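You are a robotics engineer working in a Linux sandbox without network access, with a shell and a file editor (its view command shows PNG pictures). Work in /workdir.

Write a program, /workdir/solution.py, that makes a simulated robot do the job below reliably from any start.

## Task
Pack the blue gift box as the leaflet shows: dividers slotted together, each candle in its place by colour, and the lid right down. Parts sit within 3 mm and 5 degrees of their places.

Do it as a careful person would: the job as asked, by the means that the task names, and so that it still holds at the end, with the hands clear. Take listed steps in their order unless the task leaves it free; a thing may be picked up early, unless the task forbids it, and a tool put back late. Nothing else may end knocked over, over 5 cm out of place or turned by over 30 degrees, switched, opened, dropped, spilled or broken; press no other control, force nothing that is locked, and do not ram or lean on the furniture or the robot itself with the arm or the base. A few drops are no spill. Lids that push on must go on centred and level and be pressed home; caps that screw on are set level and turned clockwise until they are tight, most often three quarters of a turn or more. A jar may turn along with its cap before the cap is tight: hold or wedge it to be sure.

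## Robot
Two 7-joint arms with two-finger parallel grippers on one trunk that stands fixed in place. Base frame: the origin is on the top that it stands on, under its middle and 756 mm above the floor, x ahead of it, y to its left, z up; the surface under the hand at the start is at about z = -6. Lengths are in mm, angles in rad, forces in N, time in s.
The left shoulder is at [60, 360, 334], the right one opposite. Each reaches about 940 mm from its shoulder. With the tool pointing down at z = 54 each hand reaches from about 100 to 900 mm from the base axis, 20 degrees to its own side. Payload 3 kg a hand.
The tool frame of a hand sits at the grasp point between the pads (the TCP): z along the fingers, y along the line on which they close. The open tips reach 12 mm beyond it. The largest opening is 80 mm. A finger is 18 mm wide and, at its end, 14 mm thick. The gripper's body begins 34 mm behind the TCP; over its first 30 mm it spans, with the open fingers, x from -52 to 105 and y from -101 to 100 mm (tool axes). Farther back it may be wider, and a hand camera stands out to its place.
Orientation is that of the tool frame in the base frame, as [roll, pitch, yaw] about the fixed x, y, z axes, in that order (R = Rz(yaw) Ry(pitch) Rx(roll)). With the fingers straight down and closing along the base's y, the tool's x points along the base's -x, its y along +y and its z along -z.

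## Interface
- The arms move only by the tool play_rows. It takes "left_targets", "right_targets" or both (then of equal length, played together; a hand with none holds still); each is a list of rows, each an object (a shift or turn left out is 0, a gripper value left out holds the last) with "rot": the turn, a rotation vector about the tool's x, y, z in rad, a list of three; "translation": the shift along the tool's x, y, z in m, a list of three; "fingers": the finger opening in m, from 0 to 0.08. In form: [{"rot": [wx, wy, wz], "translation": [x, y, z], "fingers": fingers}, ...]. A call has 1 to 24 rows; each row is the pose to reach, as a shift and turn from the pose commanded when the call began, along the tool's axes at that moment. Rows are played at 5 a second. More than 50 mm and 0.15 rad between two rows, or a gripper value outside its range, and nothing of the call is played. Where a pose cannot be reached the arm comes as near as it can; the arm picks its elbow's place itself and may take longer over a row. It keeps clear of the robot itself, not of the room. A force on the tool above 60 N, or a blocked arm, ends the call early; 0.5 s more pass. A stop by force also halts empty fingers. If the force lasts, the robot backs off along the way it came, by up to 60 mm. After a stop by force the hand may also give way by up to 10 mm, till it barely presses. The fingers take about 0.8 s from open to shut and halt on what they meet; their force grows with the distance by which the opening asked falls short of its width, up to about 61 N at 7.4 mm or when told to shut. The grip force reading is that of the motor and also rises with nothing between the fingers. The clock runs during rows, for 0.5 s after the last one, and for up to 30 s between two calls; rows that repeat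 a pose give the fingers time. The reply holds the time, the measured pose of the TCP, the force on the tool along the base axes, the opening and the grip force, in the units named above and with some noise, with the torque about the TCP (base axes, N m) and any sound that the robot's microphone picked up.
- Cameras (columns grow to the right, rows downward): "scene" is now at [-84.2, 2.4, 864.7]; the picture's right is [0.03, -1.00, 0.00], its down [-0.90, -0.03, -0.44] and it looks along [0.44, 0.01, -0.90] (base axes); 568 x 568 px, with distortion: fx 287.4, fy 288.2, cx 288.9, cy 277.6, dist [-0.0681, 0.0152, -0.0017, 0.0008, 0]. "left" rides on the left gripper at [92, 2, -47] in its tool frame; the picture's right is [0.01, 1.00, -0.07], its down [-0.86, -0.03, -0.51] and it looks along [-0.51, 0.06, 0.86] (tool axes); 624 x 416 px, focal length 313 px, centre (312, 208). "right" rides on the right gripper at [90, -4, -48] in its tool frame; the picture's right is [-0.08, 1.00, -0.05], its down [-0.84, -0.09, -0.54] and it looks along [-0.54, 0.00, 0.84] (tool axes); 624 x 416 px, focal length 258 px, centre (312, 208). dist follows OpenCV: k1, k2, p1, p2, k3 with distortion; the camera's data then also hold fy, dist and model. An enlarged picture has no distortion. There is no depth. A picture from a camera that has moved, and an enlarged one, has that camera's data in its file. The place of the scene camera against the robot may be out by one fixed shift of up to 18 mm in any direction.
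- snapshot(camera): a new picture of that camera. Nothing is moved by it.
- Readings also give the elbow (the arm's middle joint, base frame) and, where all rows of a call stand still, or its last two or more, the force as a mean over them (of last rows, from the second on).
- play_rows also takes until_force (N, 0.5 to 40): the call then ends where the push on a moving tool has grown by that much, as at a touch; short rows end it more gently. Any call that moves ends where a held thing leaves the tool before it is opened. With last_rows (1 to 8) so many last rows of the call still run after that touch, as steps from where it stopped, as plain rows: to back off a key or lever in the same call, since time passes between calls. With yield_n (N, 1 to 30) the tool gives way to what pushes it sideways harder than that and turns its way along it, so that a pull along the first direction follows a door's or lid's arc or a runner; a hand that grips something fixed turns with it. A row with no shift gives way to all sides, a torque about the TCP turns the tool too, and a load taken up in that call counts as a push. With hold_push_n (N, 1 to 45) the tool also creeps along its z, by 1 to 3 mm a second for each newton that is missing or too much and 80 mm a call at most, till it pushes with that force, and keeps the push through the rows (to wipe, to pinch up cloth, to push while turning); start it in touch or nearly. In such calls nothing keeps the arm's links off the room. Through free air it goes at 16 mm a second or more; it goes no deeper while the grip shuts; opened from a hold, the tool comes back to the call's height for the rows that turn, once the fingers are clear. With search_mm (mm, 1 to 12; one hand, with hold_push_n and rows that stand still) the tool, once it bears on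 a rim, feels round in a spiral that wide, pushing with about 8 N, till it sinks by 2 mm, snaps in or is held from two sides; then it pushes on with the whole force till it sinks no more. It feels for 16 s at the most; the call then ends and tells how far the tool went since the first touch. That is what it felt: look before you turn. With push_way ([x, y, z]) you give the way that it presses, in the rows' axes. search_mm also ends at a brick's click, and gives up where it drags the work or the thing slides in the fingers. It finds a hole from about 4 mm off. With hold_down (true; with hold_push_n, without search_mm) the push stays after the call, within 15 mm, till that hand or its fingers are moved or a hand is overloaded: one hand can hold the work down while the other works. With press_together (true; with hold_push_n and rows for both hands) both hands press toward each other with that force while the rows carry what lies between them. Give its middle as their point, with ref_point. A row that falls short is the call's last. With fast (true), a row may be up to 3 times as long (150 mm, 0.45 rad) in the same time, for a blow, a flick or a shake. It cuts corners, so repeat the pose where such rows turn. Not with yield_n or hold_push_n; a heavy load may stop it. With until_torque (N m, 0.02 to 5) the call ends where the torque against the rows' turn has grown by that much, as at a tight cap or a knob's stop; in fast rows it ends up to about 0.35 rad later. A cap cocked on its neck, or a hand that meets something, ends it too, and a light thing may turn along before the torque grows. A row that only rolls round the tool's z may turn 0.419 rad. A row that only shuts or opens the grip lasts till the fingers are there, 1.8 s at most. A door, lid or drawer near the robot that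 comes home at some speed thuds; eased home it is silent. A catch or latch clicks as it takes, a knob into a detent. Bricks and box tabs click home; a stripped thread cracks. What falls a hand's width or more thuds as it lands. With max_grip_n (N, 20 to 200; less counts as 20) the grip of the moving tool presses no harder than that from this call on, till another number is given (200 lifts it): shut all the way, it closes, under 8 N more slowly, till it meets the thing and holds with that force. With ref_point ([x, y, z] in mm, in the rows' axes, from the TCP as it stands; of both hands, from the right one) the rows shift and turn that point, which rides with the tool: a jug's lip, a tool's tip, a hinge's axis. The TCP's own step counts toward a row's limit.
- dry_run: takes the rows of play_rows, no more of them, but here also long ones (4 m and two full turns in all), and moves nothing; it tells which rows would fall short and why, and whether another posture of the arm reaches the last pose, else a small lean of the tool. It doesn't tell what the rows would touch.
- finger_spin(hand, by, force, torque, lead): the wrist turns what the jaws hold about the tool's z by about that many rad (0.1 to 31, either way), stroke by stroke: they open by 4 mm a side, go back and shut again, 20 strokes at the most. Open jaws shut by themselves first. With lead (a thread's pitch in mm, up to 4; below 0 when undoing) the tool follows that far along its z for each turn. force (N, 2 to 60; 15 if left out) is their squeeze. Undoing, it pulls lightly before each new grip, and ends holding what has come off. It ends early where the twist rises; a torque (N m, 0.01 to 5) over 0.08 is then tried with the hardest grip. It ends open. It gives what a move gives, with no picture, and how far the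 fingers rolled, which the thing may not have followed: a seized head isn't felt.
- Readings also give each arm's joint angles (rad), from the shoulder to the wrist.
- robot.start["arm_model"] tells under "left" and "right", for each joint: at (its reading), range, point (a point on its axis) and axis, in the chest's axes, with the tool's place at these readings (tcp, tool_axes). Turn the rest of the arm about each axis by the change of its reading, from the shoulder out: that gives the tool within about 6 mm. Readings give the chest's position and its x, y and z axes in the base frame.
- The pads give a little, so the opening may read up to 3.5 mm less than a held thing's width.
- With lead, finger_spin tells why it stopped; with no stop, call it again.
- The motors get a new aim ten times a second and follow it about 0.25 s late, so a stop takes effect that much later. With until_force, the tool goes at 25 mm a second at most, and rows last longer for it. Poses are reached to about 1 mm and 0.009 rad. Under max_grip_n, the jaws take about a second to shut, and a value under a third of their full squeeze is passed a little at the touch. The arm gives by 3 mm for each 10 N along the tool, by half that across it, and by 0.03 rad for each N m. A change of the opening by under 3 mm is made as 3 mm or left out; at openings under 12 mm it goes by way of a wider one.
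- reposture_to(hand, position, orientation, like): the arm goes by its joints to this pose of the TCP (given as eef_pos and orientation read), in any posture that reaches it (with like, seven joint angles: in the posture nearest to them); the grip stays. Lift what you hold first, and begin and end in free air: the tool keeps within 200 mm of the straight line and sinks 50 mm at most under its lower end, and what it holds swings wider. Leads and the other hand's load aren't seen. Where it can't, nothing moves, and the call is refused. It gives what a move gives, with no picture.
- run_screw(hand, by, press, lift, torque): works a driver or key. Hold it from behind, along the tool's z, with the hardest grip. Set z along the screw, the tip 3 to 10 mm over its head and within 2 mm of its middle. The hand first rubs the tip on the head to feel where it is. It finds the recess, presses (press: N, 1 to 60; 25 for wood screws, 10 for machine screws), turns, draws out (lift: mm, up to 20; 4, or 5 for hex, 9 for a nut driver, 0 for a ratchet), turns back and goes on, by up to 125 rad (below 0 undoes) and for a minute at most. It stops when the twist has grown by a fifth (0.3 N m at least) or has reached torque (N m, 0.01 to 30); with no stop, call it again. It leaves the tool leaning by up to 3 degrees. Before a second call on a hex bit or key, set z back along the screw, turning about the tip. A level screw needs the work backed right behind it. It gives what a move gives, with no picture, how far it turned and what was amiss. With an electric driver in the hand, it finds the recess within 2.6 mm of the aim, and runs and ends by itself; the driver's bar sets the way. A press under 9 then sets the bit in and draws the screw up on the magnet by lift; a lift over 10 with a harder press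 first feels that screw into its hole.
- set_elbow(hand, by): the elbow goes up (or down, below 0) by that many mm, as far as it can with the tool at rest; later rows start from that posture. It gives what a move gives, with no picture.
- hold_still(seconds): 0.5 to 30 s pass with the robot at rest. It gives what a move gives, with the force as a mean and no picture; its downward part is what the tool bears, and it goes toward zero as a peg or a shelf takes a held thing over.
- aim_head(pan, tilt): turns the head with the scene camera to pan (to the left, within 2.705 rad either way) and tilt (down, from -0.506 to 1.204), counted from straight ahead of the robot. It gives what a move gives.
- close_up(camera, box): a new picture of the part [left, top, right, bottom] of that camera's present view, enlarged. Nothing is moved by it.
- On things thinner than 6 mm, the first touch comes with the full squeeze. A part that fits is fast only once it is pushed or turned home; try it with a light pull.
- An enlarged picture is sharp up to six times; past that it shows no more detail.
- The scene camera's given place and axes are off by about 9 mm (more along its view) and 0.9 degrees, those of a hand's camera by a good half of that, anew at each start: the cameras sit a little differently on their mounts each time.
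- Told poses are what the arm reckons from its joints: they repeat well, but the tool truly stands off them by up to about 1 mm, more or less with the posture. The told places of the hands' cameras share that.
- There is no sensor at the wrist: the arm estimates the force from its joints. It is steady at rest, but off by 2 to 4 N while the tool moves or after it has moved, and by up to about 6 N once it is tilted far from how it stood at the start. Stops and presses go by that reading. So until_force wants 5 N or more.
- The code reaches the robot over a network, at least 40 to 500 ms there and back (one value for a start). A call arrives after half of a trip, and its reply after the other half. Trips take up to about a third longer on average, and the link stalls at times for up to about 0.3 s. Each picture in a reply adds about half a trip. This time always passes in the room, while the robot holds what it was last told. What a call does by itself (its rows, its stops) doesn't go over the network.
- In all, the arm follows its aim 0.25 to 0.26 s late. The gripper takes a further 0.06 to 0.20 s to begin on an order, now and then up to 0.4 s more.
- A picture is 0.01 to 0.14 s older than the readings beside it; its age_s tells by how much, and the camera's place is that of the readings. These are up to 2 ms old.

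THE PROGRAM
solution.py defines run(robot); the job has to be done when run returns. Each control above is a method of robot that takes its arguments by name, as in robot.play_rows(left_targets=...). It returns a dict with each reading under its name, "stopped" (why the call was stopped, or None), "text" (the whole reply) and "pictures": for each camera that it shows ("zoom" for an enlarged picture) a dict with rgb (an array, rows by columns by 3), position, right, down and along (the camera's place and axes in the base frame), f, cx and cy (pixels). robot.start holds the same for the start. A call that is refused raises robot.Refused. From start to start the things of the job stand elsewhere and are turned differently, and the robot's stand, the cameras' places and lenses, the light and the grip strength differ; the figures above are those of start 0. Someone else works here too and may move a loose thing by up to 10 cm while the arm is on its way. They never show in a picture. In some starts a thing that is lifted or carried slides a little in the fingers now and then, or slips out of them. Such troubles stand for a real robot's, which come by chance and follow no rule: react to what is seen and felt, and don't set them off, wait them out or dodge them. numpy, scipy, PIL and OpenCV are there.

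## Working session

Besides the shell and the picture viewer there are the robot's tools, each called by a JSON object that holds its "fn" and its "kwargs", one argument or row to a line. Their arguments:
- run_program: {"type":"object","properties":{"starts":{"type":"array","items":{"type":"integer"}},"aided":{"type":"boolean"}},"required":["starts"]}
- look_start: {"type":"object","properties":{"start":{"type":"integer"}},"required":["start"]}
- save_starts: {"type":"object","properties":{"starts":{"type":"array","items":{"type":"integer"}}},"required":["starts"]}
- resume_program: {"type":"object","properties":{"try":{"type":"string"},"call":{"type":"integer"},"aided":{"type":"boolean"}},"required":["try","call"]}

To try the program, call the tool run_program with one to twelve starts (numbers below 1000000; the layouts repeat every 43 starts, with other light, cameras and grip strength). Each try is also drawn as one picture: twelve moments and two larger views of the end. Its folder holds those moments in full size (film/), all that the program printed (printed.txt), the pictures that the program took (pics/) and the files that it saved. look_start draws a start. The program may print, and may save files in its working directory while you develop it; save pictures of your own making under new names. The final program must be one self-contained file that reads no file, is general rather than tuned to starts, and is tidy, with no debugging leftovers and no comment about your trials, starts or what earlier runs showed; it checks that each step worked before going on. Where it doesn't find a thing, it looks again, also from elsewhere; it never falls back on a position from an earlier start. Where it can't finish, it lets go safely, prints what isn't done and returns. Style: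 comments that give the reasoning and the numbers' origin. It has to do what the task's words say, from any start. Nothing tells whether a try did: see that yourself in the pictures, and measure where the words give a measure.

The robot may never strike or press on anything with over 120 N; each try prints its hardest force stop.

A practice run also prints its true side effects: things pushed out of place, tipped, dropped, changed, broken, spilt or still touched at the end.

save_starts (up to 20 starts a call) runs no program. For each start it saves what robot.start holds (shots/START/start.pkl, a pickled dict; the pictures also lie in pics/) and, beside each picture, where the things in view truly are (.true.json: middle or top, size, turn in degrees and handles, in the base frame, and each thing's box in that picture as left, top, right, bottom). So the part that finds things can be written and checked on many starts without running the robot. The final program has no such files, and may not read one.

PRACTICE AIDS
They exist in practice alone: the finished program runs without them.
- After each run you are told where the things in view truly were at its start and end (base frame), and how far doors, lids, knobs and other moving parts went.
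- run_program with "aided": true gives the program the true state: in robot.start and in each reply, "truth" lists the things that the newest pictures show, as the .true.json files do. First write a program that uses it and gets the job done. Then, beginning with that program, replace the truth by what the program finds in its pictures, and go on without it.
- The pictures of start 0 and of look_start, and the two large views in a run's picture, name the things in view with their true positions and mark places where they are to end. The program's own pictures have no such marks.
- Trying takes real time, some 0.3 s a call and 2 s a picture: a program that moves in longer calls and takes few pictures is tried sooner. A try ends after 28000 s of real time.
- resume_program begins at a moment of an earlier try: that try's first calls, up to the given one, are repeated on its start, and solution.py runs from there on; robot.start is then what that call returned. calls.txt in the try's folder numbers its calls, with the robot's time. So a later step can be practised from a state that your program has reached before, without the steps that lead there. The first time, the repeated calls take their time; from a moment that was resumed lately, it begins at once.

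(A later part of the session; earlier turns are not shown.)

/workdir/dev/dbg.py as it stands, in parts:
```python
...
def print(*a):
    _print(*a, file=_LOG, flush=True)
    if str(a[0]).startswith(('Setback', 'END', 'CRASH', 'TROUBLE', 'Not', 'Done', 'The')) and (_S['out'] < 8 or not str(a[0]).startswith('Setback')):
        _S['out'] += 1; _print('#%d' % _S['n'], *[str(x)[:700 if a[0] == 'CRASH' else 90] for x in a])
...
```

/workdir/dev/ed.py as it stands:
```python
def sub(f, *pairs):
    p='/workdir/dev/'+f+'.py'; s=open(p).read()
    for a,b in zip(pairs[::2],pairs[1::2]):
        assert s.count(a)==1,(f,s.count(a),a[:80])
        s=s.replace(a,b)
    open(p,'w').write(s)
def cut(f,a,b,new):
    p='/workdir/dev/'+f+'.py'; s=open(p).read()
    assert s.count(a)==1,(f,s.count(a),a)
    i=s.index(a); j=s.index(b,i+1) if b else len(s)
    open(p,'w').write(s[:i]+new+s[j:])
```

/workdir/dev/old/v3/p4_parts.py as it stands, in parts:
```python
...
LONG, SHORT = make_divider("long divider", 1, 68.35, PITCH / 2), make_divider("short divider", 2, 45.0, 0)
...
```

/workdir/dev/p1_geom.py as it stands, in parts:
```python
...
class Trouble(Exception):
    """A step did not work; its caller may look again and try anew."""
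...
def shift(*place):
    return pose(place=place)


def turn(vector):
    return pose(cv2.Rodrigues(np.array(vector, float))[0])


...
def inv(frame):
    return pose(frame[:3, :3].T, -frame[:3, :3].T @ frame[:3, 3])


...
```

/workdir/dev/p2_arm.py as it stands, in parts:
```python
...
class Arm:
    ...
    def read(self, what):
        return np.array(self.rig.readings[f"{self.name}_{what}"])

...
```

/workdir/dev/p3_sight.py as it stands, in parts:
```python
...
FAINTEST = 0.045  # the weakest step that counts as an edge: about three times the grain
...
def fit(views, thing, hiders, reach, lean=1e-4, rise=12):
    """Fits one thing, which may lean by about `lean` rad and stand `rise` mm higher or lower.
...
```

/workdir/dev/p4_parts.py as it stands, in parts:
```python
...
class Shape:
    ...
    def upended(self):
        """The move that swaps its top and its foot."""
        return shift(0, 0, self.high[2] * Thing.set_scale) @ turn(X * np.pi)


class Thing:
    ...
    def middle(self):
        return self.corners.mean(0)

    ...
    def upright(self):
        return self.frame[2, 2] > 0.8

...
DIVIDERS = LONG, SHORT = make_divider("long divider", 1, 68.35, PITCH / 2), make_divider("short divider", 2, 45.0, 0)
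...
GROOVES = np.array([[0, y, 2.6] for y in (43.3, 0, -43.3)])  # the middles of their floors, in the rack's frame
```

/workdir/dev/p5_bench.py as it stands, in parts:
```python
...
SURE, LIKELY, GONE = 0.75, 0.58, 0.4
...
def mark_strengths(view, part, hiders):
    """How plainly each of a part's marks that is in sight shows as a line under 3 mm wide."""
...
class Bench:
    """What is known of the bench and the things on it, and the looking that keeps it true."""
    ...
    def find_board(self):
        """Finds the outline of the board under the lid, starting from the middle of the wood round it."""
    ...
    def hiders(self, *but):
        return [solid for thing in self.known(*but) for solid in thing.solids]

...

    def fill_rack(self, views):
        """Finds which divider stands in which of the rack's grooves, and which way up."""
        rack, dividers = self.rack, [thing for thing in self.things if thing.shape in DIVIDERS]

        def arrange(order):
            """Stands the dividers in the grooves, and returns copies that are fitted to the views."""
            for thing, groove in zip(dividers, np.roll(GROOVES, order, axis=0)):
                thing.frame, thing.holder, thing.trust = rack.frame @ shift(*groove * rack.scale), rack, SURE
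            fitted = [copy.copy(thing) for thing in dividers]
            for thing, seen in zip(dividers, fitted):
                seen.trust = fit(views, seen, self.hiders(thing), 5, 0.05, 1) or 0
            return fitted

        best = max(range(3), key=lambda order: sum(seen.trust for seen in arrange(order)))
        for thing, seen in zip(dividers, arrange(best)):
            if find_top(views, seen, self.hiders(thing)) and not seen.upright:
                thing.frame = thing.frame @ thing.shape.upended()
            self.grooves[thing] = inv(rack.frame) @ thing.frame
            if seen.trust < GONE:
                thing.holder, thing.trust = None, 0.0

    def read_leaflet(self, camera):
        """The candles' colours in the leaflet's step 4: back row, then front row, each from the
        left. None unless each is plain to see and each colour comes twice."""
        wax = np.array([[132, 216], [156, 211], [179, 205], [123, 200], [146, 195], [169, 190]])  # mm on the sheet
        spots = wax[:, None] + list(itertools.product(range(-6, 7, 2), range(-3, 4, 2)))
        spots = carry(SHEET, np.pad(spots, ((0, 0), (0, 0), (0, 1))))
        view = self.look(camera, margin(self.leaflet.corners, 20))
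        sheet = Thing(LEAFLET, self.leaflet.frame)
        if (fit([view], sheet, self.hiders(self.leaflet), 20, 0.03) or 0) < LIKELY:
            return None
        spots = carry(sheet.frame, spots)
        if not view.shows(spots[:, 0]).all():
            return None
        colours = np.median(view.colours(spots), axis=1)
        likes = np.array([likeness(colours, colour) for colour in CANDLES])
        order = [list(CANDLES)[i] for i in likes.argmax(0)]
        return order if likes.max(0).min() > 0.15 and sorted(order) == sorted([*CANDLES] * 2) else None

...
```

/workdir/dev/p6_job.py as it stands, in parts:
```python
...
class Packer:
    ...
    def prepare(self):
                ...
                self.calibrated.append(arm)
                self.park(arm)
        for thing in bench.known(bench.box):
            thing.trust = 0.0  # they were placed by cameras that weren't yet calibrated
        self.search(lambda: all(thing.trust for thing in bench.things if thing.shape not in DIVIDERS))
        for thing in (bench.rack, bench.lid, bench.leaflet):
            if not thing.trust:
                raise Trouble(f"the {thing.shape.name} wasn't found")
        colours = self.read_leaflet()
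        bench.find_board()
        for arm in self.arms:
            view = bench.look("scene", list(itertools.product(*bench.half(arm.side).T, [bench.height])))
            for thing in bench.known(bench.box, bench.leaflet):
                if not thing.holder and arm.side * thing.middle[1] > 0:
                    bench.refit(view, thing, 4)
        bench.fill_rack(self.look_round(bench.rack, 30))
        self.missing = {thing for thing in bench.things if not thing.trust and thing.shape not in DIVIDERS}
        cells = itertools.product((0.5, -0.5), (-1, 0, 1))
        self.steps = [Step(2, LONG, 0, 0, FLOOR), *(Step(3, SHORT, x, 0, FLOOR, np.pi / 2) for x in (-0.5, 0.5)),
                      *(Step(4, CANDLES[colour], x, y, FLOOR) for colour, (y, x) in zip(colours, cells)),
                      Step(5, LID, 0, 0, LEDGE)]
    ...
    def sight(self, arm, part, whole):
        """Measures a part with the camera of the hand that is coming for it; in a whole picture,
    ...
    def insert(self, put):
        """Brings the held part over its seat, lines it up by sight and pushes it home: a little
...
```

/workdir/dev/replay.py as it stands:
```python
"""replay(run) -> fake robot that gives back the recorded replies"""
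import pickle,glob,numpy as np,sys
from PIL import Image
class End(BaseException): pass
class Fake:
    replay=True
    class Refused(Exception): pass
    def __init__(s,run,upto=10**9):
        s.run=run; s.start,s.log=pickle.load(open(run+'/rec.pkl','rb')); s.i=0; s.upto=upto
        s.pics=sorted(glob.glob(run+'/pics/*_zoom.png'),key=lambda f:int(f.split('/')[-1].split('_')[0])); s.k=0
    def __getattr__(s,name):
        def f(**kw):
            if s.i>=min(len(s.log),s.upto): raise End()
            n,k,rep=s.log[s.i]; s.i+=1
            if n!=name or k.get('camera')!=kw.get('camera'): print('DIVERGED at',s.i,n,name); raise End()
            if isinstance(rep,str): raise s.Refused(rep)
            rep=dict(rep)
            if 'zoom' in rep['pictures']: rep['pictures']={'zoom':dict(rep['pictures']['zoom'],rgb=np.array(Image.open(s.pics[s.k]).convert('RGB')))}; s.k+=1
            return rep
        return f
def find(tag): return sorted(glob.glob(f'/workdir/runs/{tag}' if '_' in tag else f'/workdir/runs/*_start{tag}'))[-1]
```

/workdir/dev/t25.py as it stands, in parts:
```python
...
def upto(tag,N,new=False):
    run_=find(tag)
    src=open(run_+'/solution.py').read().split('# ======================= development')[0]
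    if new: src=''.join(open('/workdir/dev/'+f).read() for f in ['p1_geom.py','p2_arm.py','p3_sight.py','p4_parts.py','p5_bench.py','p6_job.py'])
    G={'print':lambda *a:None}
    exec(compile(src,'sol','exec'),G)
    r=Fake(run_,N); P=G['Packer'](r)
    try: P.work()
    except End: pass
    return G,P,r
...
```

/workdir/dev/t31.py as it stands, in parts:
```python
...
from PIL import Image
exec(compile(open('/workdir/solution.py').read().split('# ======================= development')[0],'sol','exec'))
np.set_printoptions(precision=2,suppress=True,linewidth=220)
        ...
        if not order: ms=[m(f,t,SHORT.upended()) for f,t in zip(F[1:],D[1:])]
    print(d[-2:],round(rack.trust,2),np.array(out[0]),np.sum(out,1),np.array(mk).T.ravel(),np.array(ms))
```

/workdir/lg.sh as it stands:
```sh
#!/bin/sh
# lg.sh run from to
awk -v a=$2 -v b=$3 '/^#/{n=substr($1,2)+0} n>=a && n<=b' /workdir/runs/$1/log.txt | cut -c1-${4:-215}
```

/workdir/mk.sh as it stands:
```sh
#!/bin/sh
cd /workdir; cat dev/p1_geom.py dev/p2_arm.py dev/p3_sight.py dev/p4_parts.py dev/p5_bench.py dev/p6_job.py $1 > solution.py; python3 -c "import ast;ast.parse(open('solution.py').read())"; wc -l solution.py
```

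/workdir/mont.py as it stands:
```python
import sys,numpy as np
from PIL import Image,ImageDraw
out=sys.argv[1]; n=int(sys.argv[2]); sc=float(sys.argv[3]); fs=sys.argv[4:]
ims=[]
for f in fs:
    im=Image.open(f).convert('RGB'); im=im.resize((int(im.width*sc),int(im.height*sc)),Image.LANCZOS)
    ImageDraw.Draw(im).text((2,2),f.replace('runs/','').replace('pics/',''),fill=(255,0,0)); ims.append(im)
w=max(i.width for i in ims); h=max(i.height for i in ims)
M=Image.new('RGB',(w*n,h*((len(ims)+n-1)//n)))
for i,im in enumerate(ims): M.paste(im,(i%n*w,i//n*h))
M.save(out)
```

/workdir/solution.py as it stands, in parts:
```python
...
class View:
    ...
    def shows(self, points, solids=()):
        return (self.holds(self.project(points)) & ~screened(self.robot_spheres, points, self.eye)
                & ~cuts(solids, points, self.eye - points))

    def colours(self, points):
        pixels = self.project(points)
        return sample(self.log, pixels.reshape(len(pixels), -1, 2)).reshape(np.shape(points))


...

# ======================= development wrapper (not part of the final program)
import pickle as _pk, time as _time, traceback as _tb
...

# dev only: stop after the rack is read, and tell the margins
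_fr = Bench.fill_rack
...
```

```bash
cd /workdir && sed -i 's/np.array(out\[0\])/np.array(out[2])/' dev/t31.py && OMP_NUM_THREADS=1 python3 dev/t31.py | cut -c1-28 | tr '\n' ';'; python3 - <<'EOF'
import sys; sys.path.insert(0,'/workdir/dev')
from ed import *
cut('p5_bench', '    def fill_rack(self, views):', '    def read_leaflet(self, camera):',
'''    def fill_rack(self, views):
        """Finds which divider stands in which of the rack's grooves. The long one is known by its
        length and by its slots, which show unless it stands on its head."""
        rack, dividers = self.rack, [thing for thing in self.things if thing.shape in DIVIDERS]
        long = dividers[0]

        def slots():
            return [found for view in views for found in mark_strengths(view, long, self.hiders(long))]

        def arrange(order):
            for thing, groove in zip(dividers, np.roll(GROOVES, order, axis=0)):
                thing.frame, thing.trust = rack.frame @ shift(*groove * rack.scale), SURE
            return [fit(views, copy.copy(thing), self.hiders(thing), 3, 0.03, 1) for thing in dividers]

        fit(views, rack, self.hiders(rack), 4, rise=0.1)
        trusts = arrange(max(range(3), key=lambda order: sum(filter(None, arrange(order))) + 2 * np.mean(slots() or 0)))
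        if max(slots(), default=1) < FAINTEST:
            long.frame = long.frame @ LONG.upended()
        for thing, trust in zip(dividers, trusts):
            self.grooves[thing] = inv(rack.frame) @ thing.frame
            thing.holder, thing.trust = (rack, SURE) if trust is None or trust >= GONE else (None, 0.0)

''')
sub('p6_job', '''        colours = self.read_leaflet()
        bench.find_board()
''', '''        colours = self.read_leaflet()
        if bench.rack.frame[0, 1] > 0:  # its board reaches away from the robot
            bench.rack.frame = bench.rack.frame @ turn(Z * np.pi)
        bench.find_board()
''')
EOF
```

```text
53 0.7 [0.77 0.74 0.74] [1.5;55 0.64 [0.8  0.62 0.71] [1.;57 0.64 [0.83 0.84 0.79] [1.;58 0.8 [0.82 0.78 0.78] [1.7;60 0.76 [0.8  0.8  0.73] [1.;62 0.88 [0.82 0.74 0.83] [1.;63 0.79 [0.81 0.75 0.78] [1.;65 0.64 [0.7  0.63 0.85] [1.;67 0.79 [0.81 0.94 0.89] [1.;68 0.48 [0.67 0.77 0.69] [1.;70 0.86 [0.86 0.88 0.9 ] [1.;94 0.76 [0.75 0.81 0.77] [1.;
```

```bash
cd /workdir && python3 - <<'EOF'
import sys; sys.path.insert(0,'/workdir/dev')
from ed import *
cut('p5_bench', '    def fill_rack(self, views):', '    def read_leaflet(self, camera):',
'''    def fill_rack(self, views):
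        """Finds which divider stands in which of the rack's grooves. The long one is known by its
        length and by its slots, which show unless it stands on its head."""
        rack, dividers = self.rack, [thing for thing in self.things if thing.shape in DIVIDERS]
        long = dividers[0]

        def arrange(order):
            """Stands them in the grooves. Returns how well that fits in all, their supports, and the slots' strengths."""
            for thing, groove in zip(dividers, np.roll(GROOVES, order, axis=0)):
                thing.frame, thing.trust = rack.frame @ shift(*groove * rack.scale), SURE
            fitted = [copy.copy(thing) for thing in dividers]
            trusts = [fit(views, seen, self.hiders(thing), 4, 0.03, 1) for thing, seen in zip(dividers, fitted)]
            slots = [found for view in views for found in mark_strengths(view, fitted[0], self.hiders(long))]
            return sum(filter(None, trusts)) + 2 * np.mean(slots or 0), trusts, slots

        _, trusts, slots = arrange(max(range(3), key=lambda order: arrange(order)[0]))
        if max(slots, default=1) < FAINTEST:
            long.frame = long.frame @ LONG.upended()
        for thing, trust in zip(dividers, trusts):
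            self.grooves[thing] = inv(rack.frame) @ thing.frame
            thing.holder, thing.trust = (rack, SURE) if trust is None or trust >= GONE else (None, 0.0)

''')
s=open('/workdir/dev/p1_geom.py').read()
open('/workdir/dev/p1_geom.py','w').write('''"""Packs the gift box as its leaflet shows: long divider, short dividers, candles by colour, lid.

Each thing is a small model of edges and solids, which is fitted to pictures. The box serves as
the calibration target: seen from many sides, it tells how the cameras truly sit, how large the
set is and how high the bench is. Each part is measured again as the hand comes for it, and once
more over the box, by both hands' cameras and together with the box, so that a slide in the
fingers and the arm's own errors drop out. It is lowered by feel and checked by sight. A part that
lies on its side goes from hand to hand to be turned upright.

A step that fails raises Trouble. The hands then go into free air, and the next step is chosen
afresh from what is seen. Lengths are in mm, angles in rad and forces in N.
"""
'''+s)
EOF
cat >> dev/dbg.py <<'EOF'
_fr = Bench.fill_rack
def _fr2(self, views):
    global fit
    old, got = fit, []
    def spy(*a): r = old(*a); got.append(r or 0); return r
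    fit = spy; _fr(self, views); fit = old
    t = np.array(got[:9]).reshape(3, 3)
    print('rack', len(views), t.sum(1), np.array(got[9:]), [(d.middle[0].round().item(), bool(d.upright)) for d in self.things if d.shape in DIVIDERS])
Bench.fill_rack = _fr2
EOF
./mk.sh dev/dbg.py
```

```text
2384 solution.py
```

{"fn": "run_program", "kwargs": {
  "starts": [53,54,55,56,57,58,59,60,61,62,63]
}}

```text
start 53: the program ran to its end; ended at 788 s after 403 calls; force stops 0; side effects: none; picture: runs/039_start53/film.png
truly, at the start (base frame, mm): gift box middle [298.0, 51.0, 15.0], turned 179.0 degrees; long divider middle [254.0, 306.0, 27.0], turned 87.0 degrees; short divider middle [296.0, 303.0, 27.0], turned 87.0 degrees; short divider middle [339.0, 301.0, 27.0], turned 87.0 degrees; cream votive middle [286.0, 183.0, 36.0], turned 147.0 degrees; purple votive middle [237.0, -138.0, 37.0], turned -84.0 degrees; yellow votive middle [388.0, 202.0, 36.0], turned 68.0 degrees; yellow votive middle [188.0, -337.0, 37.0], turned -42.0 degrees; purple votive middle [351.0, 407.0, 36.0], turned 47.0 degrees; cream votive middle [160.0, -148.0, 26.0], turned 131.0 degrees; gift box lid middle [356.0, -281.0, 41.0], turned 97.0 degrees; yellow t-shirt middle [592.0, 83.0, 44.0], its own corners (two of the hem, then the upper outer ends) [[494.0, 125.0, 0.0], [525.0, 107.0, 0.0], [494.0, 44.0, 29.0], [496.0, 57.0, 2.0]], the middle of its top edge [650.0, 61.0, 77.0], 12% lying open; divider board middle [334.0, 301.0, 9.0], turned -93.0 degrees; gift box leaflet middle [588.0, -319.0, 131.0], turned -90.0 degrees
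truly, at the end (base frame, mm): gift box middle [299.0, 51.0, 15.0], turned 179.0 degrees; short divider middle [276.0, 51.0, 16.0], turned 89.0 degrees; short divider middle [322.0, 50.0, 16.0], turned 89.0 degrees; yellow votive middle [344.0, 27.0, 28.0], turned 7.0 degrees; purple votive middle [299.0, 29.0, 28.0], turned -13.0 degrees; gift box lid middle [299.0, 52.0, 50.0], turned 179.0 degrees; divider board middle [334.0, 301.0, 9.0], turned -93.0 degrees; gift box leaflet middle [588.0, -319.0, 131.0], turned -90.0 degrees; lid board middle [327.0, -245.0, 4.0], turned -92.0 degrees
#161 Setback: the purple candle isn't where it was.
#403 Done: the box is packed and shut.
#403 END calls 403 sim 788 s cpu 86 s mem 253

start 54: the program ran to its end; ended at 657 s after 402 calls; force stops 0; side effects: none; picture: runs/039_start54/film.png
truly, at the start (base frame, mm): gift box middle [430.0, -74.0, 16.0], turned -50.0 degrees; long divider middle [269.0, 215.0, 28.0], turned 94.0 degrees; short divider middle [313.0, 217.0, 28.0], turned 94.0 degrees; short divider middle [357.0, 220.0, 28.0], turned 94.0 degrees; cream votive middle [483.0, 335.0, 37.0], turned -15.0 degrees; purple votive middle [438.0, 225.0, 38.0], turned 109.0 degrees; yellow votive middle [301.0, -457.0, 37.0], turned 16.0 degrees; yellow votive middle [282.0, -299.0, 37.0], turned -90.0 degrees; purple votive middle [365.0, 116.0, 38.0], turned -170.0 degrees; cream votive middle [274.0, -238.0, 37.0], turned 115.0 degrees; gift box lid middle [465.0, -336.0, 41.0], turned -114.0 degrees; yellow t-shirt middle [634.0, 31.0, 44.0], its own corners (two of the hem, then the upper outer ends) [[532.0, 63.0, 0.0], [565.0, 48.0, 0.0], [541.0, -18.0, 29.0], [541.0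, -5.0, 2.0]], the middle of its top edge [694.0, 15.0, 77.0], 12% lying open; gift box leaflet middle [673.0, -368.0, 131.0], turned -84.0 degrees; lid board middle [409.0, -345.0, 3.0], turned -85.0 degrees; divider board middle [352.0, 220.0, 9.0], turned -86.0 degrees
truly, at the end (base frame, mm): gift box middle [431.0, -74.0, 16.0], turned -50.0 degrees; cream votive middle [480.0, -96.0, 30.0], turned -51.0 degrees; purple votive middle [451.0, -59.0, 30.0], turned 59.0 degrees; gift box lid middle [432.0, -74.0, 52.0], turned -50.0 degrees; lid board middle [409.0, -345.0, 3.0], turned -85.0 degrees; divider board middle [352.0, 220.0, 9.0], turned -86.0 degrees
#216 Setback: the cream candle isn't where it was.
#402 Done: the box is packed and shut.
#402 END calls 402 sim 657 s cpu 83 s mem 275

start 55: the program ran to its end; ended at 715 s after 453 calls; force stops 0; side effects: none; picture: runs/039_start55/film.png
truly, at the start (base frame, mm): gift box middle [294.0, 83.0, 12.0], turned -154.0 degrees; long divider middle [235.0, 410.0, 24.0], turned 97.0 degrees; short divider middle [279.0, 415.0, 24.0], turned 97.0 degrees; short divider middle [324.0, 421.0, 24.0], turned 97.0 degrees; purple votive middle [192.0, -230.0, 23.0], turned 107.0 degrees; cream votive middle [417.0, 386.0, 34.0], turned 117.0 degrees; yellow votive middle [273.0, -229.0, 34.0], turned 22.0 degrees; yellow votive middle [259.0, 519.0, 34.0], turned -16.0 degrees; cream votive middle [245.0, -364.0, 14.0], turned -176.0 degrees; purple votive middle [382.0, 277.0, 23.0], turned -163.0 degrees; gift box lid middle [399.0, -203.0, 38.0], turned 173.0 degrees; gift box leaflet middle [631.0, -174.0, 127.0], turned -86.0 degrees; yellow t-shirt middle [613.0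, 181.0, 40.0], its own corners (two of the hem, then the upper outer ends) [[514.0, 217.0, -4.0], [546.0, 201.0, -4.0], [519.0, 136.0, 25.0], [519.0, 150.0, -2.0]], the middle of its top edge [673.0, 163.0, 73.0], 12% lying open; lid board middle [362.0, -185.0, 0.0], turned -89.0 degrees
truly, at the end (base frame, mm): gift box middle [294.0, 84.0, 12.0], turned -154.0 degrees; gift box lid middle [295.0, 84.0, 49.0], turned -154.0 degrees; divider board middle [319.0, 420.0, 6.0], turned -83.0 degrees
#453 Done: the box is packed and shut.
#453 END calls 453 sim 715 s cpu 87 s mem 262

start 56: the program ran to its end; ended at 743 s after 407 calls; force stops 0; side effects: none; picture: runs/039_start56/film.png
truly, at the start (base frame, mm): gift box middle [343.0, 52.0, 12.0], turned 155.0 degrees; long divider middle [298.0, 288.0, 24.0], turned 81.0 degrees; short divider middle [341.0, 281.0, 24.0], turned 81.0 degrees; short divider middle [385.0, 275.0, 24.0], turned 81.0 degrees; cream votive middle [243.0, -270.0, 34.0], turned -45.0 degrees; purple votive middle [202.0, -343.0, 34.0], turned 164.0 degrees; yellow votive middle [515.0, 359.0, 34.0], turned -25.0 degrees; yellow votive middle [241.0, -404.0, 34.0], turned -114.0 degrees; purple votive middle [415.0, 146.0, 34.0], turned 22.0 degrees; cream votive middle [336.0, 176.0, 34.0], turned -123.0 degrees; gift box lid middle [366.0, -279.0, 38.0], turned -88.0 degrees; divider board middle [380.0, 276.0, 6.0], turned -99.0 degrees; gift box leaflet middle [589.0, -364.0, 127.0], turned -94.0 degrees; yellow t-shirt middle [630.0, 14.0, 41.0], its own corners (two of the hem, then the upper outer ends) [[534.0, 60.0, -4.0], [565.0, 41.0, -4.0], [531.0, -22.0, 25.0], [534.0, -8.0,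 -1.0]], the middle of its top edge [688.0, -10.0, 73.0], 12% lying open; lid board middle [326.0, -301.0, 0.0], turned -90.0 degrees
truly, at the end (base frame, mm): gift box middle [343.0, 53.0, 12.0], turned 155.0 degrees; yellow votive middle [376.0, 11.0, 26.0], turned -80.0 degrees; purple votive middle [333.0, 32.0, 26.0], turned -18.0 degrees; gift box lid middle [344.0, 54.0, 48.0], turned -25.0 degrees; lid board middle [326.0, -301.0, 0.0], turned -90.0 degrees; gift box leaflet middle [589.0, -364.0, 127.0], turned -94.0 degrees; divider board middle [380.0, 276.0, 6.0], turned -99.0 degrees
#407 Done: the box is packed and shut.
#407 END calls 407 sim 743 s cpu 80 s mem 272

start 57: the program ran to its end; ended at 753 s after 447 calls; force stops 0; side effects: none; picture: runs/039_start57/film.png
truly, at the start (base frame, mm): gift box middle [342.0, -14.0, 12.0], turned 29.0 degrees; long divider middle [290.0, 258.0, 24.0], turned 90.0 degrees; short divider middle [333.0, 257.0, 24.0], turned 90.0 degrees; short divider middle [376.0, 257.0, 24.0], turned 90.0 degrees; cream votive middle [371.0, 148.0, 33.0], turned 4.0 degrees; purple votive middle [200.0, -435.0, 23.0], turned 8.0 degrees; yellow votive middle [415.0, 254.0, 33.0], turned 64.0 degrees; yellow votive middle [213.0, -348.0, 27.0], turned -80.0 degrees; purple votive middle [476.0, 282.0, 33.0], turned -37.0 degrees; cream votive middle [257.0, -274.0, 34.0], turned 172.0 degrees; gift box lid middle [420.0, -283.0, 37.0], turned -179.0 degrees; yellow t-shirt middle [642.0, 3.0, 41.0], its own corners (two of the hem, then the upper outer ends) [[543.0, 41.0, -3.0], [574.0, 25.0, -3.0], [546.0, -40.0, 26.0], [547.0, -26.0, -1.0]], the middle of its top edge [701.0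, -16.0, 74.0], 12% lying open; gift box leaflet middle [656.0, -395.0, 128.0], turned -86.0 degrees; divider board middle [371.0, 257.0, 6.0], turned -90.0 degrees; lid board middle [381.0, -338.0, 1.0], turned -82.0 degrees
truly, at the end (base frame, mm): gift box middle [343.0, -13.0, 12.0], turned 29.0 degrees; yellow votive middle [396.0, -10.0, 26.0], turned 33.0 degrees; purple votive middle [354.0, -33.0, 26.0], turned -83.0 degrees; gift box lid middle [343.0, -12.0, 48.0], turned -151.0 degrees; lid board middle [381.0, -338.0, 1.0], turned -82.0 degrees; divider board middle [372.0, 257.0, 6.0], turned -90.0 degrees; gift box leaflet middle [656.0, -395.0, 128.0], turned -86.0 degrees
#309 Setback: the yellow candle isn't where it was.
#447 Done: the box is packed and shut.
#447 END calls 447 sim 753 s cpu 100 s mem 284

start 58: the program ran to its end; ended at 822 s after 467 calls; force stops 0; side effects: none; picture: runs/039_start58/film.png
truly, at the start (base frame, mm): gift box middle [384.0, 10.0, 10.0], turned 75.0 degrees; long divider middle [296.0, 309.0, 21.0], turned 84.0 degrees; short divider middle [338.0, 305.0, 21.0], turned 84.0 degrees; short divider middle [379.0, 301.0, 21.0], turned 84.0 degrees; cream votive middle [279.0, -322.0, 30.0], turned 81.0 degrees; purple votive middle [440.0, 386.0, 30.0], turned 32.0 degrees; yellow votive middle [476.0, 317.0, 30.0], turned 162.0 degrees; yellow votive middle [247.0, -198.0, 30.0], turned 80.0 degrees; purple votive middle [502.0, 399.0, 30.0], turned 89.0 degrees; cream votive middle [208.0, -358.0, 30.0], turned -66.0 degrees; gift box lid middle [399.0, -344.0, 34.0], turned -95.0 degrees; gift box leaflet middle [606.0, -366.0, 126.0], turned -91.0 degrees; yellow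 t-shirt middle [613.0, 47.0, 39.0], its own corners (two of the hem, then the upper outer ends) [[515.0, 89.0, -5.0], [546.0, 71.0, -5.0], [515.0, 7.0, 24.0], [517.0, 21.0, -3.0]], the middle of its top edge [671.0, 25.0, 72.0], 12% lying open; divider board middle [375.0, 302.0, 4.0], turned -96.0 degrees; lid board middle [334.0, -298.0, -2.0], turned -89.0 degrees
truly, at the end (base frame, mm): gift box middle [387.0, 9.0, 10.0], turned 75.0 degrees; purple votive middle [365.0, 14.0, 23.0], turned -28.0 degrees; yellow votive middle [419.0, 47.0, 23.0], turned 163.0 degrees; purple votive middle [409.0, 3.0, 23.0], turned 30.0 degrees; gift box lid middle [387.0, 10.0, 44.0], turned -104.0 degrees; divider board middle [375.0, 302.0, 4.0], turned -96.0 degrees; lid board middle [334.0, -298.0, -2.0], turned -89.0 degrees; gift box leaflet middle [606.0, -366.0, 126.0], turned -91.0 degrees
#277 Setback: the yellow candle isn't where it was.
#306 Setback: the yellow candle isn't in the fingers.
#467 Done: the box is packed and shut.
#467 END calls 467 sim 822 s cpu 93 s mem 248

start 59: the program ran to its end; ended at 1214 s after 643 calls; force stops 0; side effects: none; picture: runs/039_start59/film.png
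truly, at the start (base frame, mm): gift box middle [373.0, 95.0, 16.0], turned -6.0 degrees; long divider middle [290.0, 352.0, 28.0], turned 101.0 degrees; short divider middle [331.0, 360.0, 28.0], turned 101.0 degrees; short divider middle [373.0, 368.0, 28.0], turned 101.0 degrees; purple votive middle [172.0, -256.0, 38.0], turned 35.0 degrees; cream votive middle [422.0, 357.0, 37.0], turned -110.0 degrees; yellow votive middle [480.0, 467.0, 37.0], turned 30.0 degrees; yellow votive middle [178.0, -193.0, 38.0], turned 162.0 degrees; cream votive middle [146.0, -56.0, 27.0], turned 58.0 degrees; purple votive middle [407.0, 466.0, 37.0], turned -120.0 degrees; gift box lid middle [374.0, -152.0, 41.0], turned 81.0 degrees; gift box leaflet middle [566.0, -253.0, 132.0], turned -99.0 degrees; yellow t-shirt middle [612.0, 119.0, 45.0], its own corners (two of the hem, then the upper outer ends) [[519.0, 171.0, 1.0], [548.0, 150.0, 1.0], [511.0, 90.0, 30.0], [514.0, 103.0, 3.0]], the middle of its top edge [668.0, 92.0, 78.0], 12% lying open; divider board middle [368.0, 367.0, 10.0], turned -79.0 degrees; lid board middle [300.0, -149.0, 5.0], turned -95.0 degrees
truly, at the end (base frame, mm): gift box middle [374.0, 95.0, 16.0], turned -7.0 degrees; long divider middle [374.0, 95.0, 17.0], turned 173.0 degrees; short divider middle [351.0, 97.0, 17.0], turned 84.0 degrees; short divider middle [396.0, 92.0, 17.0], turned 83.0 degrees; purple votive middle [325.0, 77.0, 29.0], turned -92.0 degrees; cream votive middle [372.0, 72.0, 29.0], turned -162.0 degrees; yellow votive middle [416.0, 67.0, 29.0], turned -22.0 degrees; yellow votive middle [331.0, 123.0, 29.0], turned -144.0 degrees; cream votive middle [377.0, 118.0, 29.0], turned 51.0 degrees; purple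 votive middle [422.0, 111.0, 29.0], turned 173.0 degrees; gift box lid middle [374.0, -152.0, 41.0], turned 81.0 degrees; divider board middle [368.0, 367.0, 10.0], turned -79.0 degrees; gift box leaflet middle [566.0, -253.0, 132.0], turned -99.0 degrees
#165 Setback: the cream candle isn't in the fingers.
#395 Setback: the lid isn't where it was.
#419 Setback: the lid isn't where it was.
#441 Setback: the lid isn't where it was.
#463 Setback: the lid isn't where it was.
#485 Setback: the lid isn't where it was.
#507 Setback: the lid isn't where it was.
#529 Setback: the lid isn't where it was.
#643 Not done: lid.
#643 END calls 643 sim 1214 s cpu 265 s mem 289

start 60: the program ran to its end; ended at 718 s after 376 calls; force stops 0; side effects: none; picture: runs/039_start60/film.png
truly, at the start (base frame, mm): gift box middle [400.0, 61.0, 14.0], turned -67.0 degrees; long divider middle [297.0, 312.0, 26.0], turned 86.0 degrees; short divider middle [341.0, 309.0, 26.0], turned 86.0 degrees; short divider middle [385.0, 306.0, 26.0], turned 86.0 degrees; cream votive middle [323.0, 196.0, 35.0], turned 123.0 degrees; purple votive middle [225.0, -186.0, 36.0], turned -39.0 degrees; yellow votive middle [473.0, 297.0, 35.0], turned -151.0 degrees; yellow votive middle [274.0, -178.0, 36.0], turned -164.0 degrees; purple votive middle [468.0, 206.0, 35.0], turned -31.0 degrees; cream votive middle [209.0, -368.0, 36.0], turned -90.0 degrees; gift box lid middle [357.0, -296.0, 39.0], turned 163.0 degrees; yellow t-shirt middle [609.0, 39.0, 42.0], its own corners (two of the hem, then the upper outer ends) [[513.0, 85.0, -2.0], [544.0, 66.0, -2.0], [510.0, 4.0, 27.0], [512.0, 18.0, 0.0]], the middle of its top edge [666.0, 15.0, 75.0], 12% lying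 open; divider board middle [380.0, 306.0, 7.0], turned -94.0 degrees; gift box leaflet middle [595.0, -352.0, 129.0], turned -92.0 degrees; lid board middle [323.0, -292.0, 2.0], turned -95.0 degrees
truly, at the end (base frame, mm): gift box middle [400.0, 61.0, 14.0], turned -67.0 degrees; yellow votive middle [396.0, 8.0, 27.0], turned 127.0 degrees; purple votive middle [423.0, 70.0, 27.0], turned -52.0 degrees; gift box lid middle [400.0, 61.0, 50.0], turned 113.0 degrees; divider board middle [380.0, 306.0, 7.0], turned -94.0 degrees; lid board middle [323.0, -292.0, 2.0], turned -95.0 degrees; gift box leaflet middle [595.0, -352.0, 129.0], turned -92.0 degrees
#376 Done: the box is packed and shut.
#376 END calls 376 sim 718 s cpu 124 s mem 252

start 61: the program ran to its end; ended at 751 s after 393 calls; force stops 0; side effects: none; picture: runs/039_start61/film.png
truly, at the start (base frame, mm): gift box middle [365.0, 62.0, 17.0], turned -122.0 degrees; long divider middle [251.0, 294.0, 29.0], turned 101.0 degrees; short divider middle [295.0, 303.0, 29.0], turned 101.0 degrees; short divider middle [339.0, 312.0, 29.0], turned 101.0 degrees; cream votive middle [283.0, -213.0, 40.0], turned -42.0 degrees; purple votive middle [210.0, -187.0, 28.0], turned -136.0 degrees; yellow votive middle [300.0, 429.0, 39.0], turned -56.0 degrees; yellow votive middle [454.0, 303.0, 39.0], turned 134.0 degrees; purple votive middle [464.0, 240.0, 39.0], turned -173.0 degrees; cream votive middle [253.0, -361.0, 40.0], turned -49.0 degrees; gift box lid middle [463.0, -282.0, 44.0], turned 126.0 degrees; gift box leaflet middle [661.0, -263.0, 132.0], turned -86.0 degrees; yellow t-shirt middle [622.0, 121.0, 45.0], its own corners (two of the hem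, then the upper outer ends) [[521.0, 153.0, 1.0], [554.0, 138.0, 1.0], [530.0, 72.0, 30.0], [530.0, 86.0, 3.0]], the middle of its top edge [683.0, 106.0, 78.0], 12% lying open; divider board middle [334.0, 311.0, 11.0], turned -79.0 degrees; lid board middle [371.0, -263.0, 5.0], turned -91.0 degrees
truly, at the end (base frame, mm): gift box middle [365.0, 63.0, 17.0], turned -122.0 degrees; purple votive middle [386.0, 49.0, 31.0], turned 171.0 degrees; gift box lid middle [366.0, 63.0, 54.0], turned -122.0 degrees; divider board middle [334.0, 311.0, 11.0], turned -79.0 degrees; lid board middle [371.0, -263.0, 5.0], turned -91.0 degrees
#179 Setback: the purple candle isn't where it was.
#393 Done: the box is packed and shut.
#393 END calls 393 sim 750 s cpu 85 s mem 267

start 62: the program ran to its end; ended at 794 s after 420 calls; force stops 0; side effects: none; picture: runs/039_start62/film.png
truly, at the start (base frame, mm): gift box middle [326.0, -17.0, 12.0], turned -139.0 degrees; long divider middle [266.0, 264.0, 24.0], turned 93.0 degrees; short divider middle [308.0, 266.0, 24.0], turned 93.0 degrees; short divider middle [351.0, 268.0, 24.0], turned 93.0 degrees; purple votive middle [204.0, -293.0, 23.0], turned 35.0 degrees; cream votive middle [289.0, -355.0, 33.0], turned -163.0 degrees; yellow votive middle [353.0, 146.0, 33.0], turned 3.0 degrees; yellow votive middle [439.0, 180.0, 33.0], turned 86.0 degrees; cream votive middle [205.0, -168.0, 23.0], turned 139.0 degrees; purple votive middle [530.0, 333.0, 14.0], turned -94.0 degrees; gift box lid middle [464.0, -293.0, 37.0], turned 61.0 degrees; gift box leaflet middle [651.0, -336.0, 128.0], turned -86.0 degrees; yellow t-shirt middle [627.0, 65.0, 41.0], its own corners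 (two of the hem, then the upper outer ends) [[526.0, 100.0, -3.0], [559.0, 84.0, -3.0], [532.0, 19.0, 26.0], [533.0, 33.0, -1.0]], the middle of its top edge [686.0, 47.0, 74.0], 12% lying open; lid board middle [383.0, -293.0, 1.0], turned -86.0 degrees; divider board middle [346.0, 268.0, 6.0], turned -87.0 degrees
truly, at the end (base frame, mm): gift box middle [328.0, -17.0, 12.0], turned -139.0 degrees; gift box lid middle [328.0, -17.0, 47.0], turned 42.0 degrees; lid board middle [383.0, -293.0, 1.0], turned -86.0 degrees; divider board middle [346.0, 268.0, 6.0], turned -88.0 degrees; gift box leaflet middle [651.0, -336.0, 128.0], turned -86.0 degrees
#162 Setback: the cream candle isn't where it was.
#420 Done: the box is packed and shut.
#420 END calls 420 sim 794 s cpu 90 s mem 271

start 63: the program ran to its end; ended at 886 s after 444 calls; force stops 0; side effects: none; picture: runs/039_start63/film.png
truly, at the start (base frame, mm): gift box middle [310.0, 103.0, 8.0], turned -98.0 degrees; long divider middle [250.0, 378.0, 19.0], turned 93.0 degrees; short divider middle [292.0, 380.0, 19.0], turned 93.0 degrees; short divider middle [334.0, 383.0, 19.0], turned 93.0 degrees; purple votive middle [203.0, -254.0, 18.0], turned 26.0 degrees; cream votive middle [371.0, 504.0, 28.0], turned -25.0 degrees; yellow votive middle [403.0, 363.0, 28.0], turned -112.0 degrees; yellow votive middle [179.0, -122.0, 18.0], turned 93.0 degrees; cream votive middle [275.0, -162.0, 29.0], turned -73.0 degrees; purple votive middle [432.0, 272.0, 28.0], turned 146.0 degrees; gift box lid middle [399.0, -146.0, 32.0], turned 120.0 degrees; gift box leaflet middle [632.0, -237.0, 123.0], turned -87.0 degrees; yellow t-shirt middle [615.0, 164.0,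 36.0], its own corners (two of the hem, then the upper outer ends) [[516.0, 201.0, -8.0], [548.0, 185.0, -8.0], [520.0, 120.0, 21.0], [521.0, 133.0, -5.0]], the middle of its top edge [675.0, 145.0, 69.0], 12% lying open; divider board middle [329.0, 382.0, 1.0], turned -87.0 degrees; lid board middle [377.0, -172.0, -4.0], turned -87.0 degrees
truly, at the end (base frame, mm): gift box middle [311.0, 103.0, 7.0], turned -99.0 degrees; cream votive middle [333.0, 99.0, 21.0], turned -78.0 degrees; yellow votive middle [282.0, 61.0, 21.0], turned -150.0 degrees; purple votive middle [326.0, 54.0, 21.0], turned 137.0 degrees; gift box lid middle [310.0, 103.0, 42.0], turned 81.0 degrees; divider board middle [329.0, 382.0, 1.0], turned -87.0 degrees
#291 Setback: the purple candle isn't in the fingers.
#348 Setback: the yellow candle isn't in the fingers.
#444 Done: the box is packed and shut.
#444 END calls 444 sim 886 s cpu 87 s mem 282
```

```bash
cd /workdir && ./lg.sh 039_start59 388 445 200 | grep -v " miss "; grep -h "^rack" runs/039_*/log.txt | cut -c1-60; grep find_board runs/039_start59/log.txt; python3 mont.py /tmp/m.png 3 0.8 $(ls runs/039_start59/o39[2-9].jpg runs/039_start59/o40*.jpg | head -6)
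```

```text
#395 t616 sight right lid@[ 375. -152.   32.] True -> inf
Setback: the lid isn't where it was.
#399 t622 overview [ 374.7 -152.4   31.5] -> None
#405 t636 locate  -> 3 views lid@[ 375. -152.   32.] 0.00 z-axis [ 0. -0.  1.]
#411 t654 search  -> box@[374.  95.  16.] 0.78; rack@[331. 360.  16.] 1.00; lid@[ 375. -152.   32.] 0.84; leaflet@[ 565. -252.  132.] 0.98; long divider@[374.  95.  17.] 0.75; short divider@[351.  98.
#411 t654 find lid@[ 375. -152.   32.] -> None
#419 t669 locate  -> 3 views lid@[ 375. -152.   32.] 0.00 z-axis [0. 0. 1.]
Setback: the lid isn't where it was.
#421 t681 overview [ 374.7 -152.4   31.5] -> None
#427 t693 locate  -> 3 views lid@[ 375. -152.   32.] 0.00 z-axis [0. 0. 1.]
#433 t709 search  -> box@[374.  95.  16.] 0.78; rack@[331. 360.  16.] 1.00; lid@[ 375. -152.   32.] 0.84; leaflet@[ 565. -252.  132.] 0.98; long divider@[374.  95.  17.] 0.75; short divider@[351.  98.
#433 t709 find lid@[ 375. -152.   32.] -> None
#441 t724 locate  -> 3 views lid@[ 375. -152.   32.] 0.00 z-axis [-0.  0.  1.]
Setback: the lid isn't where it was.
#443 t735 overview [ 374.6 -152.4   31.5] -> None
rack 3 [2.35 1.7  1.56] [0.85 0.84 0.67] [(255.0, True), (29
rack 3 [2.36 1.58 1.47] [0.66 0.86 0.84] [(268.0, True), (31
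rack 3 [2.18 1.64 1.51] [0.85 0.7  0.63] [(236.0, True), (28
rack 3 [2.59 1.75 1.59] [0.84 0.88 0.88] [(297.0, True), (34
rack 3 [2.58 1.68 1.67] [0.86 0.86 0.86] [(290.0, True), (33
rack 3 [2.39 1.67 1.65] [0.81 0.78 0.8 ] [(295.0, True), (33
rack 3 [2.47 1.92 1.94] [0.8  0.84 0.84] [(289.0, True), (33
rack 3 [2.39 1.84 1.75] [0.82 0.76 0.8 ] [(297.0, True), (34
rack 3 [2.43 1.74 1.7 ] [0.85 0.83 0.76] [(251.0, True), (29
rack 3 [2.61 1.88 1.91] [0.89 0.88 0.84] [(266.0, True), (30
rack 3 [2.41 1.81 1.62] [0.81 0.84 0.76] [(250.0, True), (29
#52 t87 find_board  -> 1
```

View /tmp/m.png

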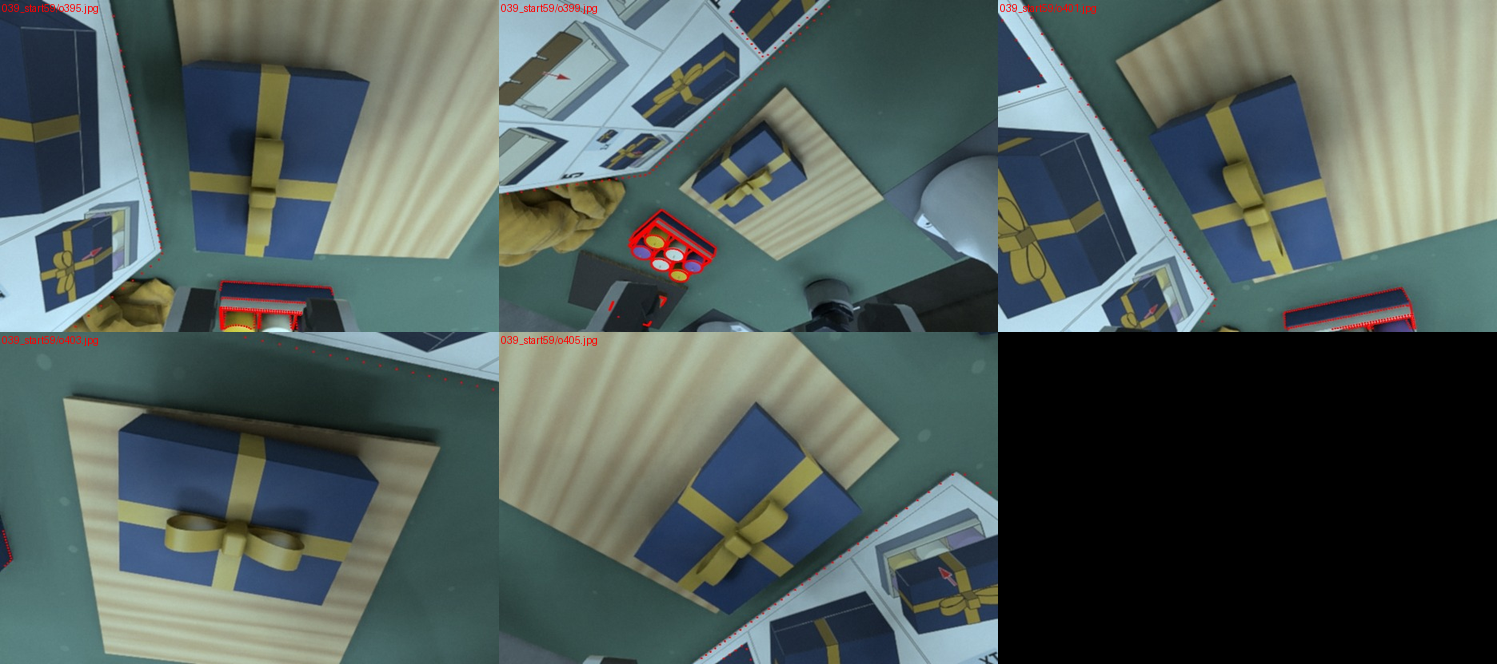

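```bash
cd /workdir && cat > dev/t32.py <<'EOF'
# replay runs and collect material colours for each camera
import sys,pickle,glob,os; sys.path.insert(0,'/workdir/dev')
from replay import *
runs=sorted(glob.glob('/workdir/runs/039_*')+glob.glob('/workdir/runs/037_*')+glob.glob('/workdir/runs/034_*'),key=lambda d:(d[-2:]!='59',d))
for d in runs[int(sys.argv[1])::2]:
    G={'print':lambda *a:None}
    src=open(d+'/solution.py').read()
    exec(compile(src.split('# ======================= development')[0],'sol','exec'),G)
    if '# dev only' in src: G['_S']={}; exec(src.split('# dev only')[1].split('\n',1)[1],G)
    out=[]
    B=G['Bench']; oview=B.view
    def view(self,camera,picture,oview=oview):
        v=oview(self,camera,picture); v.camera=camera; return v
    B.view=view
    osup=G['support']
    def sup(views,thing,hiders=(),osup=osup,G=G):
        r=osup(views,thing,hiders); rr=r
        if r==0 and thing.shape.patches:
            t=G['copy'].copy(thing); t.holder=1; rr=osup(views,t,hiders)
        if rr and rr>.75 and (thing.trust or thing.shape.name=='leaflet'):
            for v in views:
                for c,s in thing.shape.patches.items():
                    s=G['carry'](thing.scaled,s); ok=v.shows(s,hiders)
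                    if ok.any(): out.append((v.camera,thing.shape.name+':'+c,np.exp(v.colours(s)[ok])-25,r,bool(thing.holder)))
        return r
    G['support']=sup
    ocal=B.calibrate
    def cal(self,ocal=ocal,G=G):
        ocal(self); cam,v,_=self.sightings[-1]
        for name,s in (('floor',G['spheres'](range(-60,61,10),range(-40,41,10),[2.4],0)[:,:3]),('bench',G['loop'](92,68,0,1,1,G['ANY'])[:,:3])):
            s=G['carry'](self.box.scaled,s); ok=v.shows(s,self.hiders())
            if ok.any(): out.append((cam,name,np.exp(v.colours(s)[ok])-25,1,False))
    B.calibrate=cal
    try: G['run'](Fake(d,440))
    except End: pass
    except Exception as e: print(d,repr(e)[:80])
    pickle.dump(out,open('/tmp/col_%s.pkl'%os.path.basename(d),'wb'))
EOF
export OMP_NUM_THREADS=1; (timeout 560 python3 dev/t32.py 0 2>&1 | tail -5) & (timeout 560 python3 dev/t32.py 1 2>&1 | tail -5); wait; ls /tmp/col_* | wc -l
```

```text
12
```

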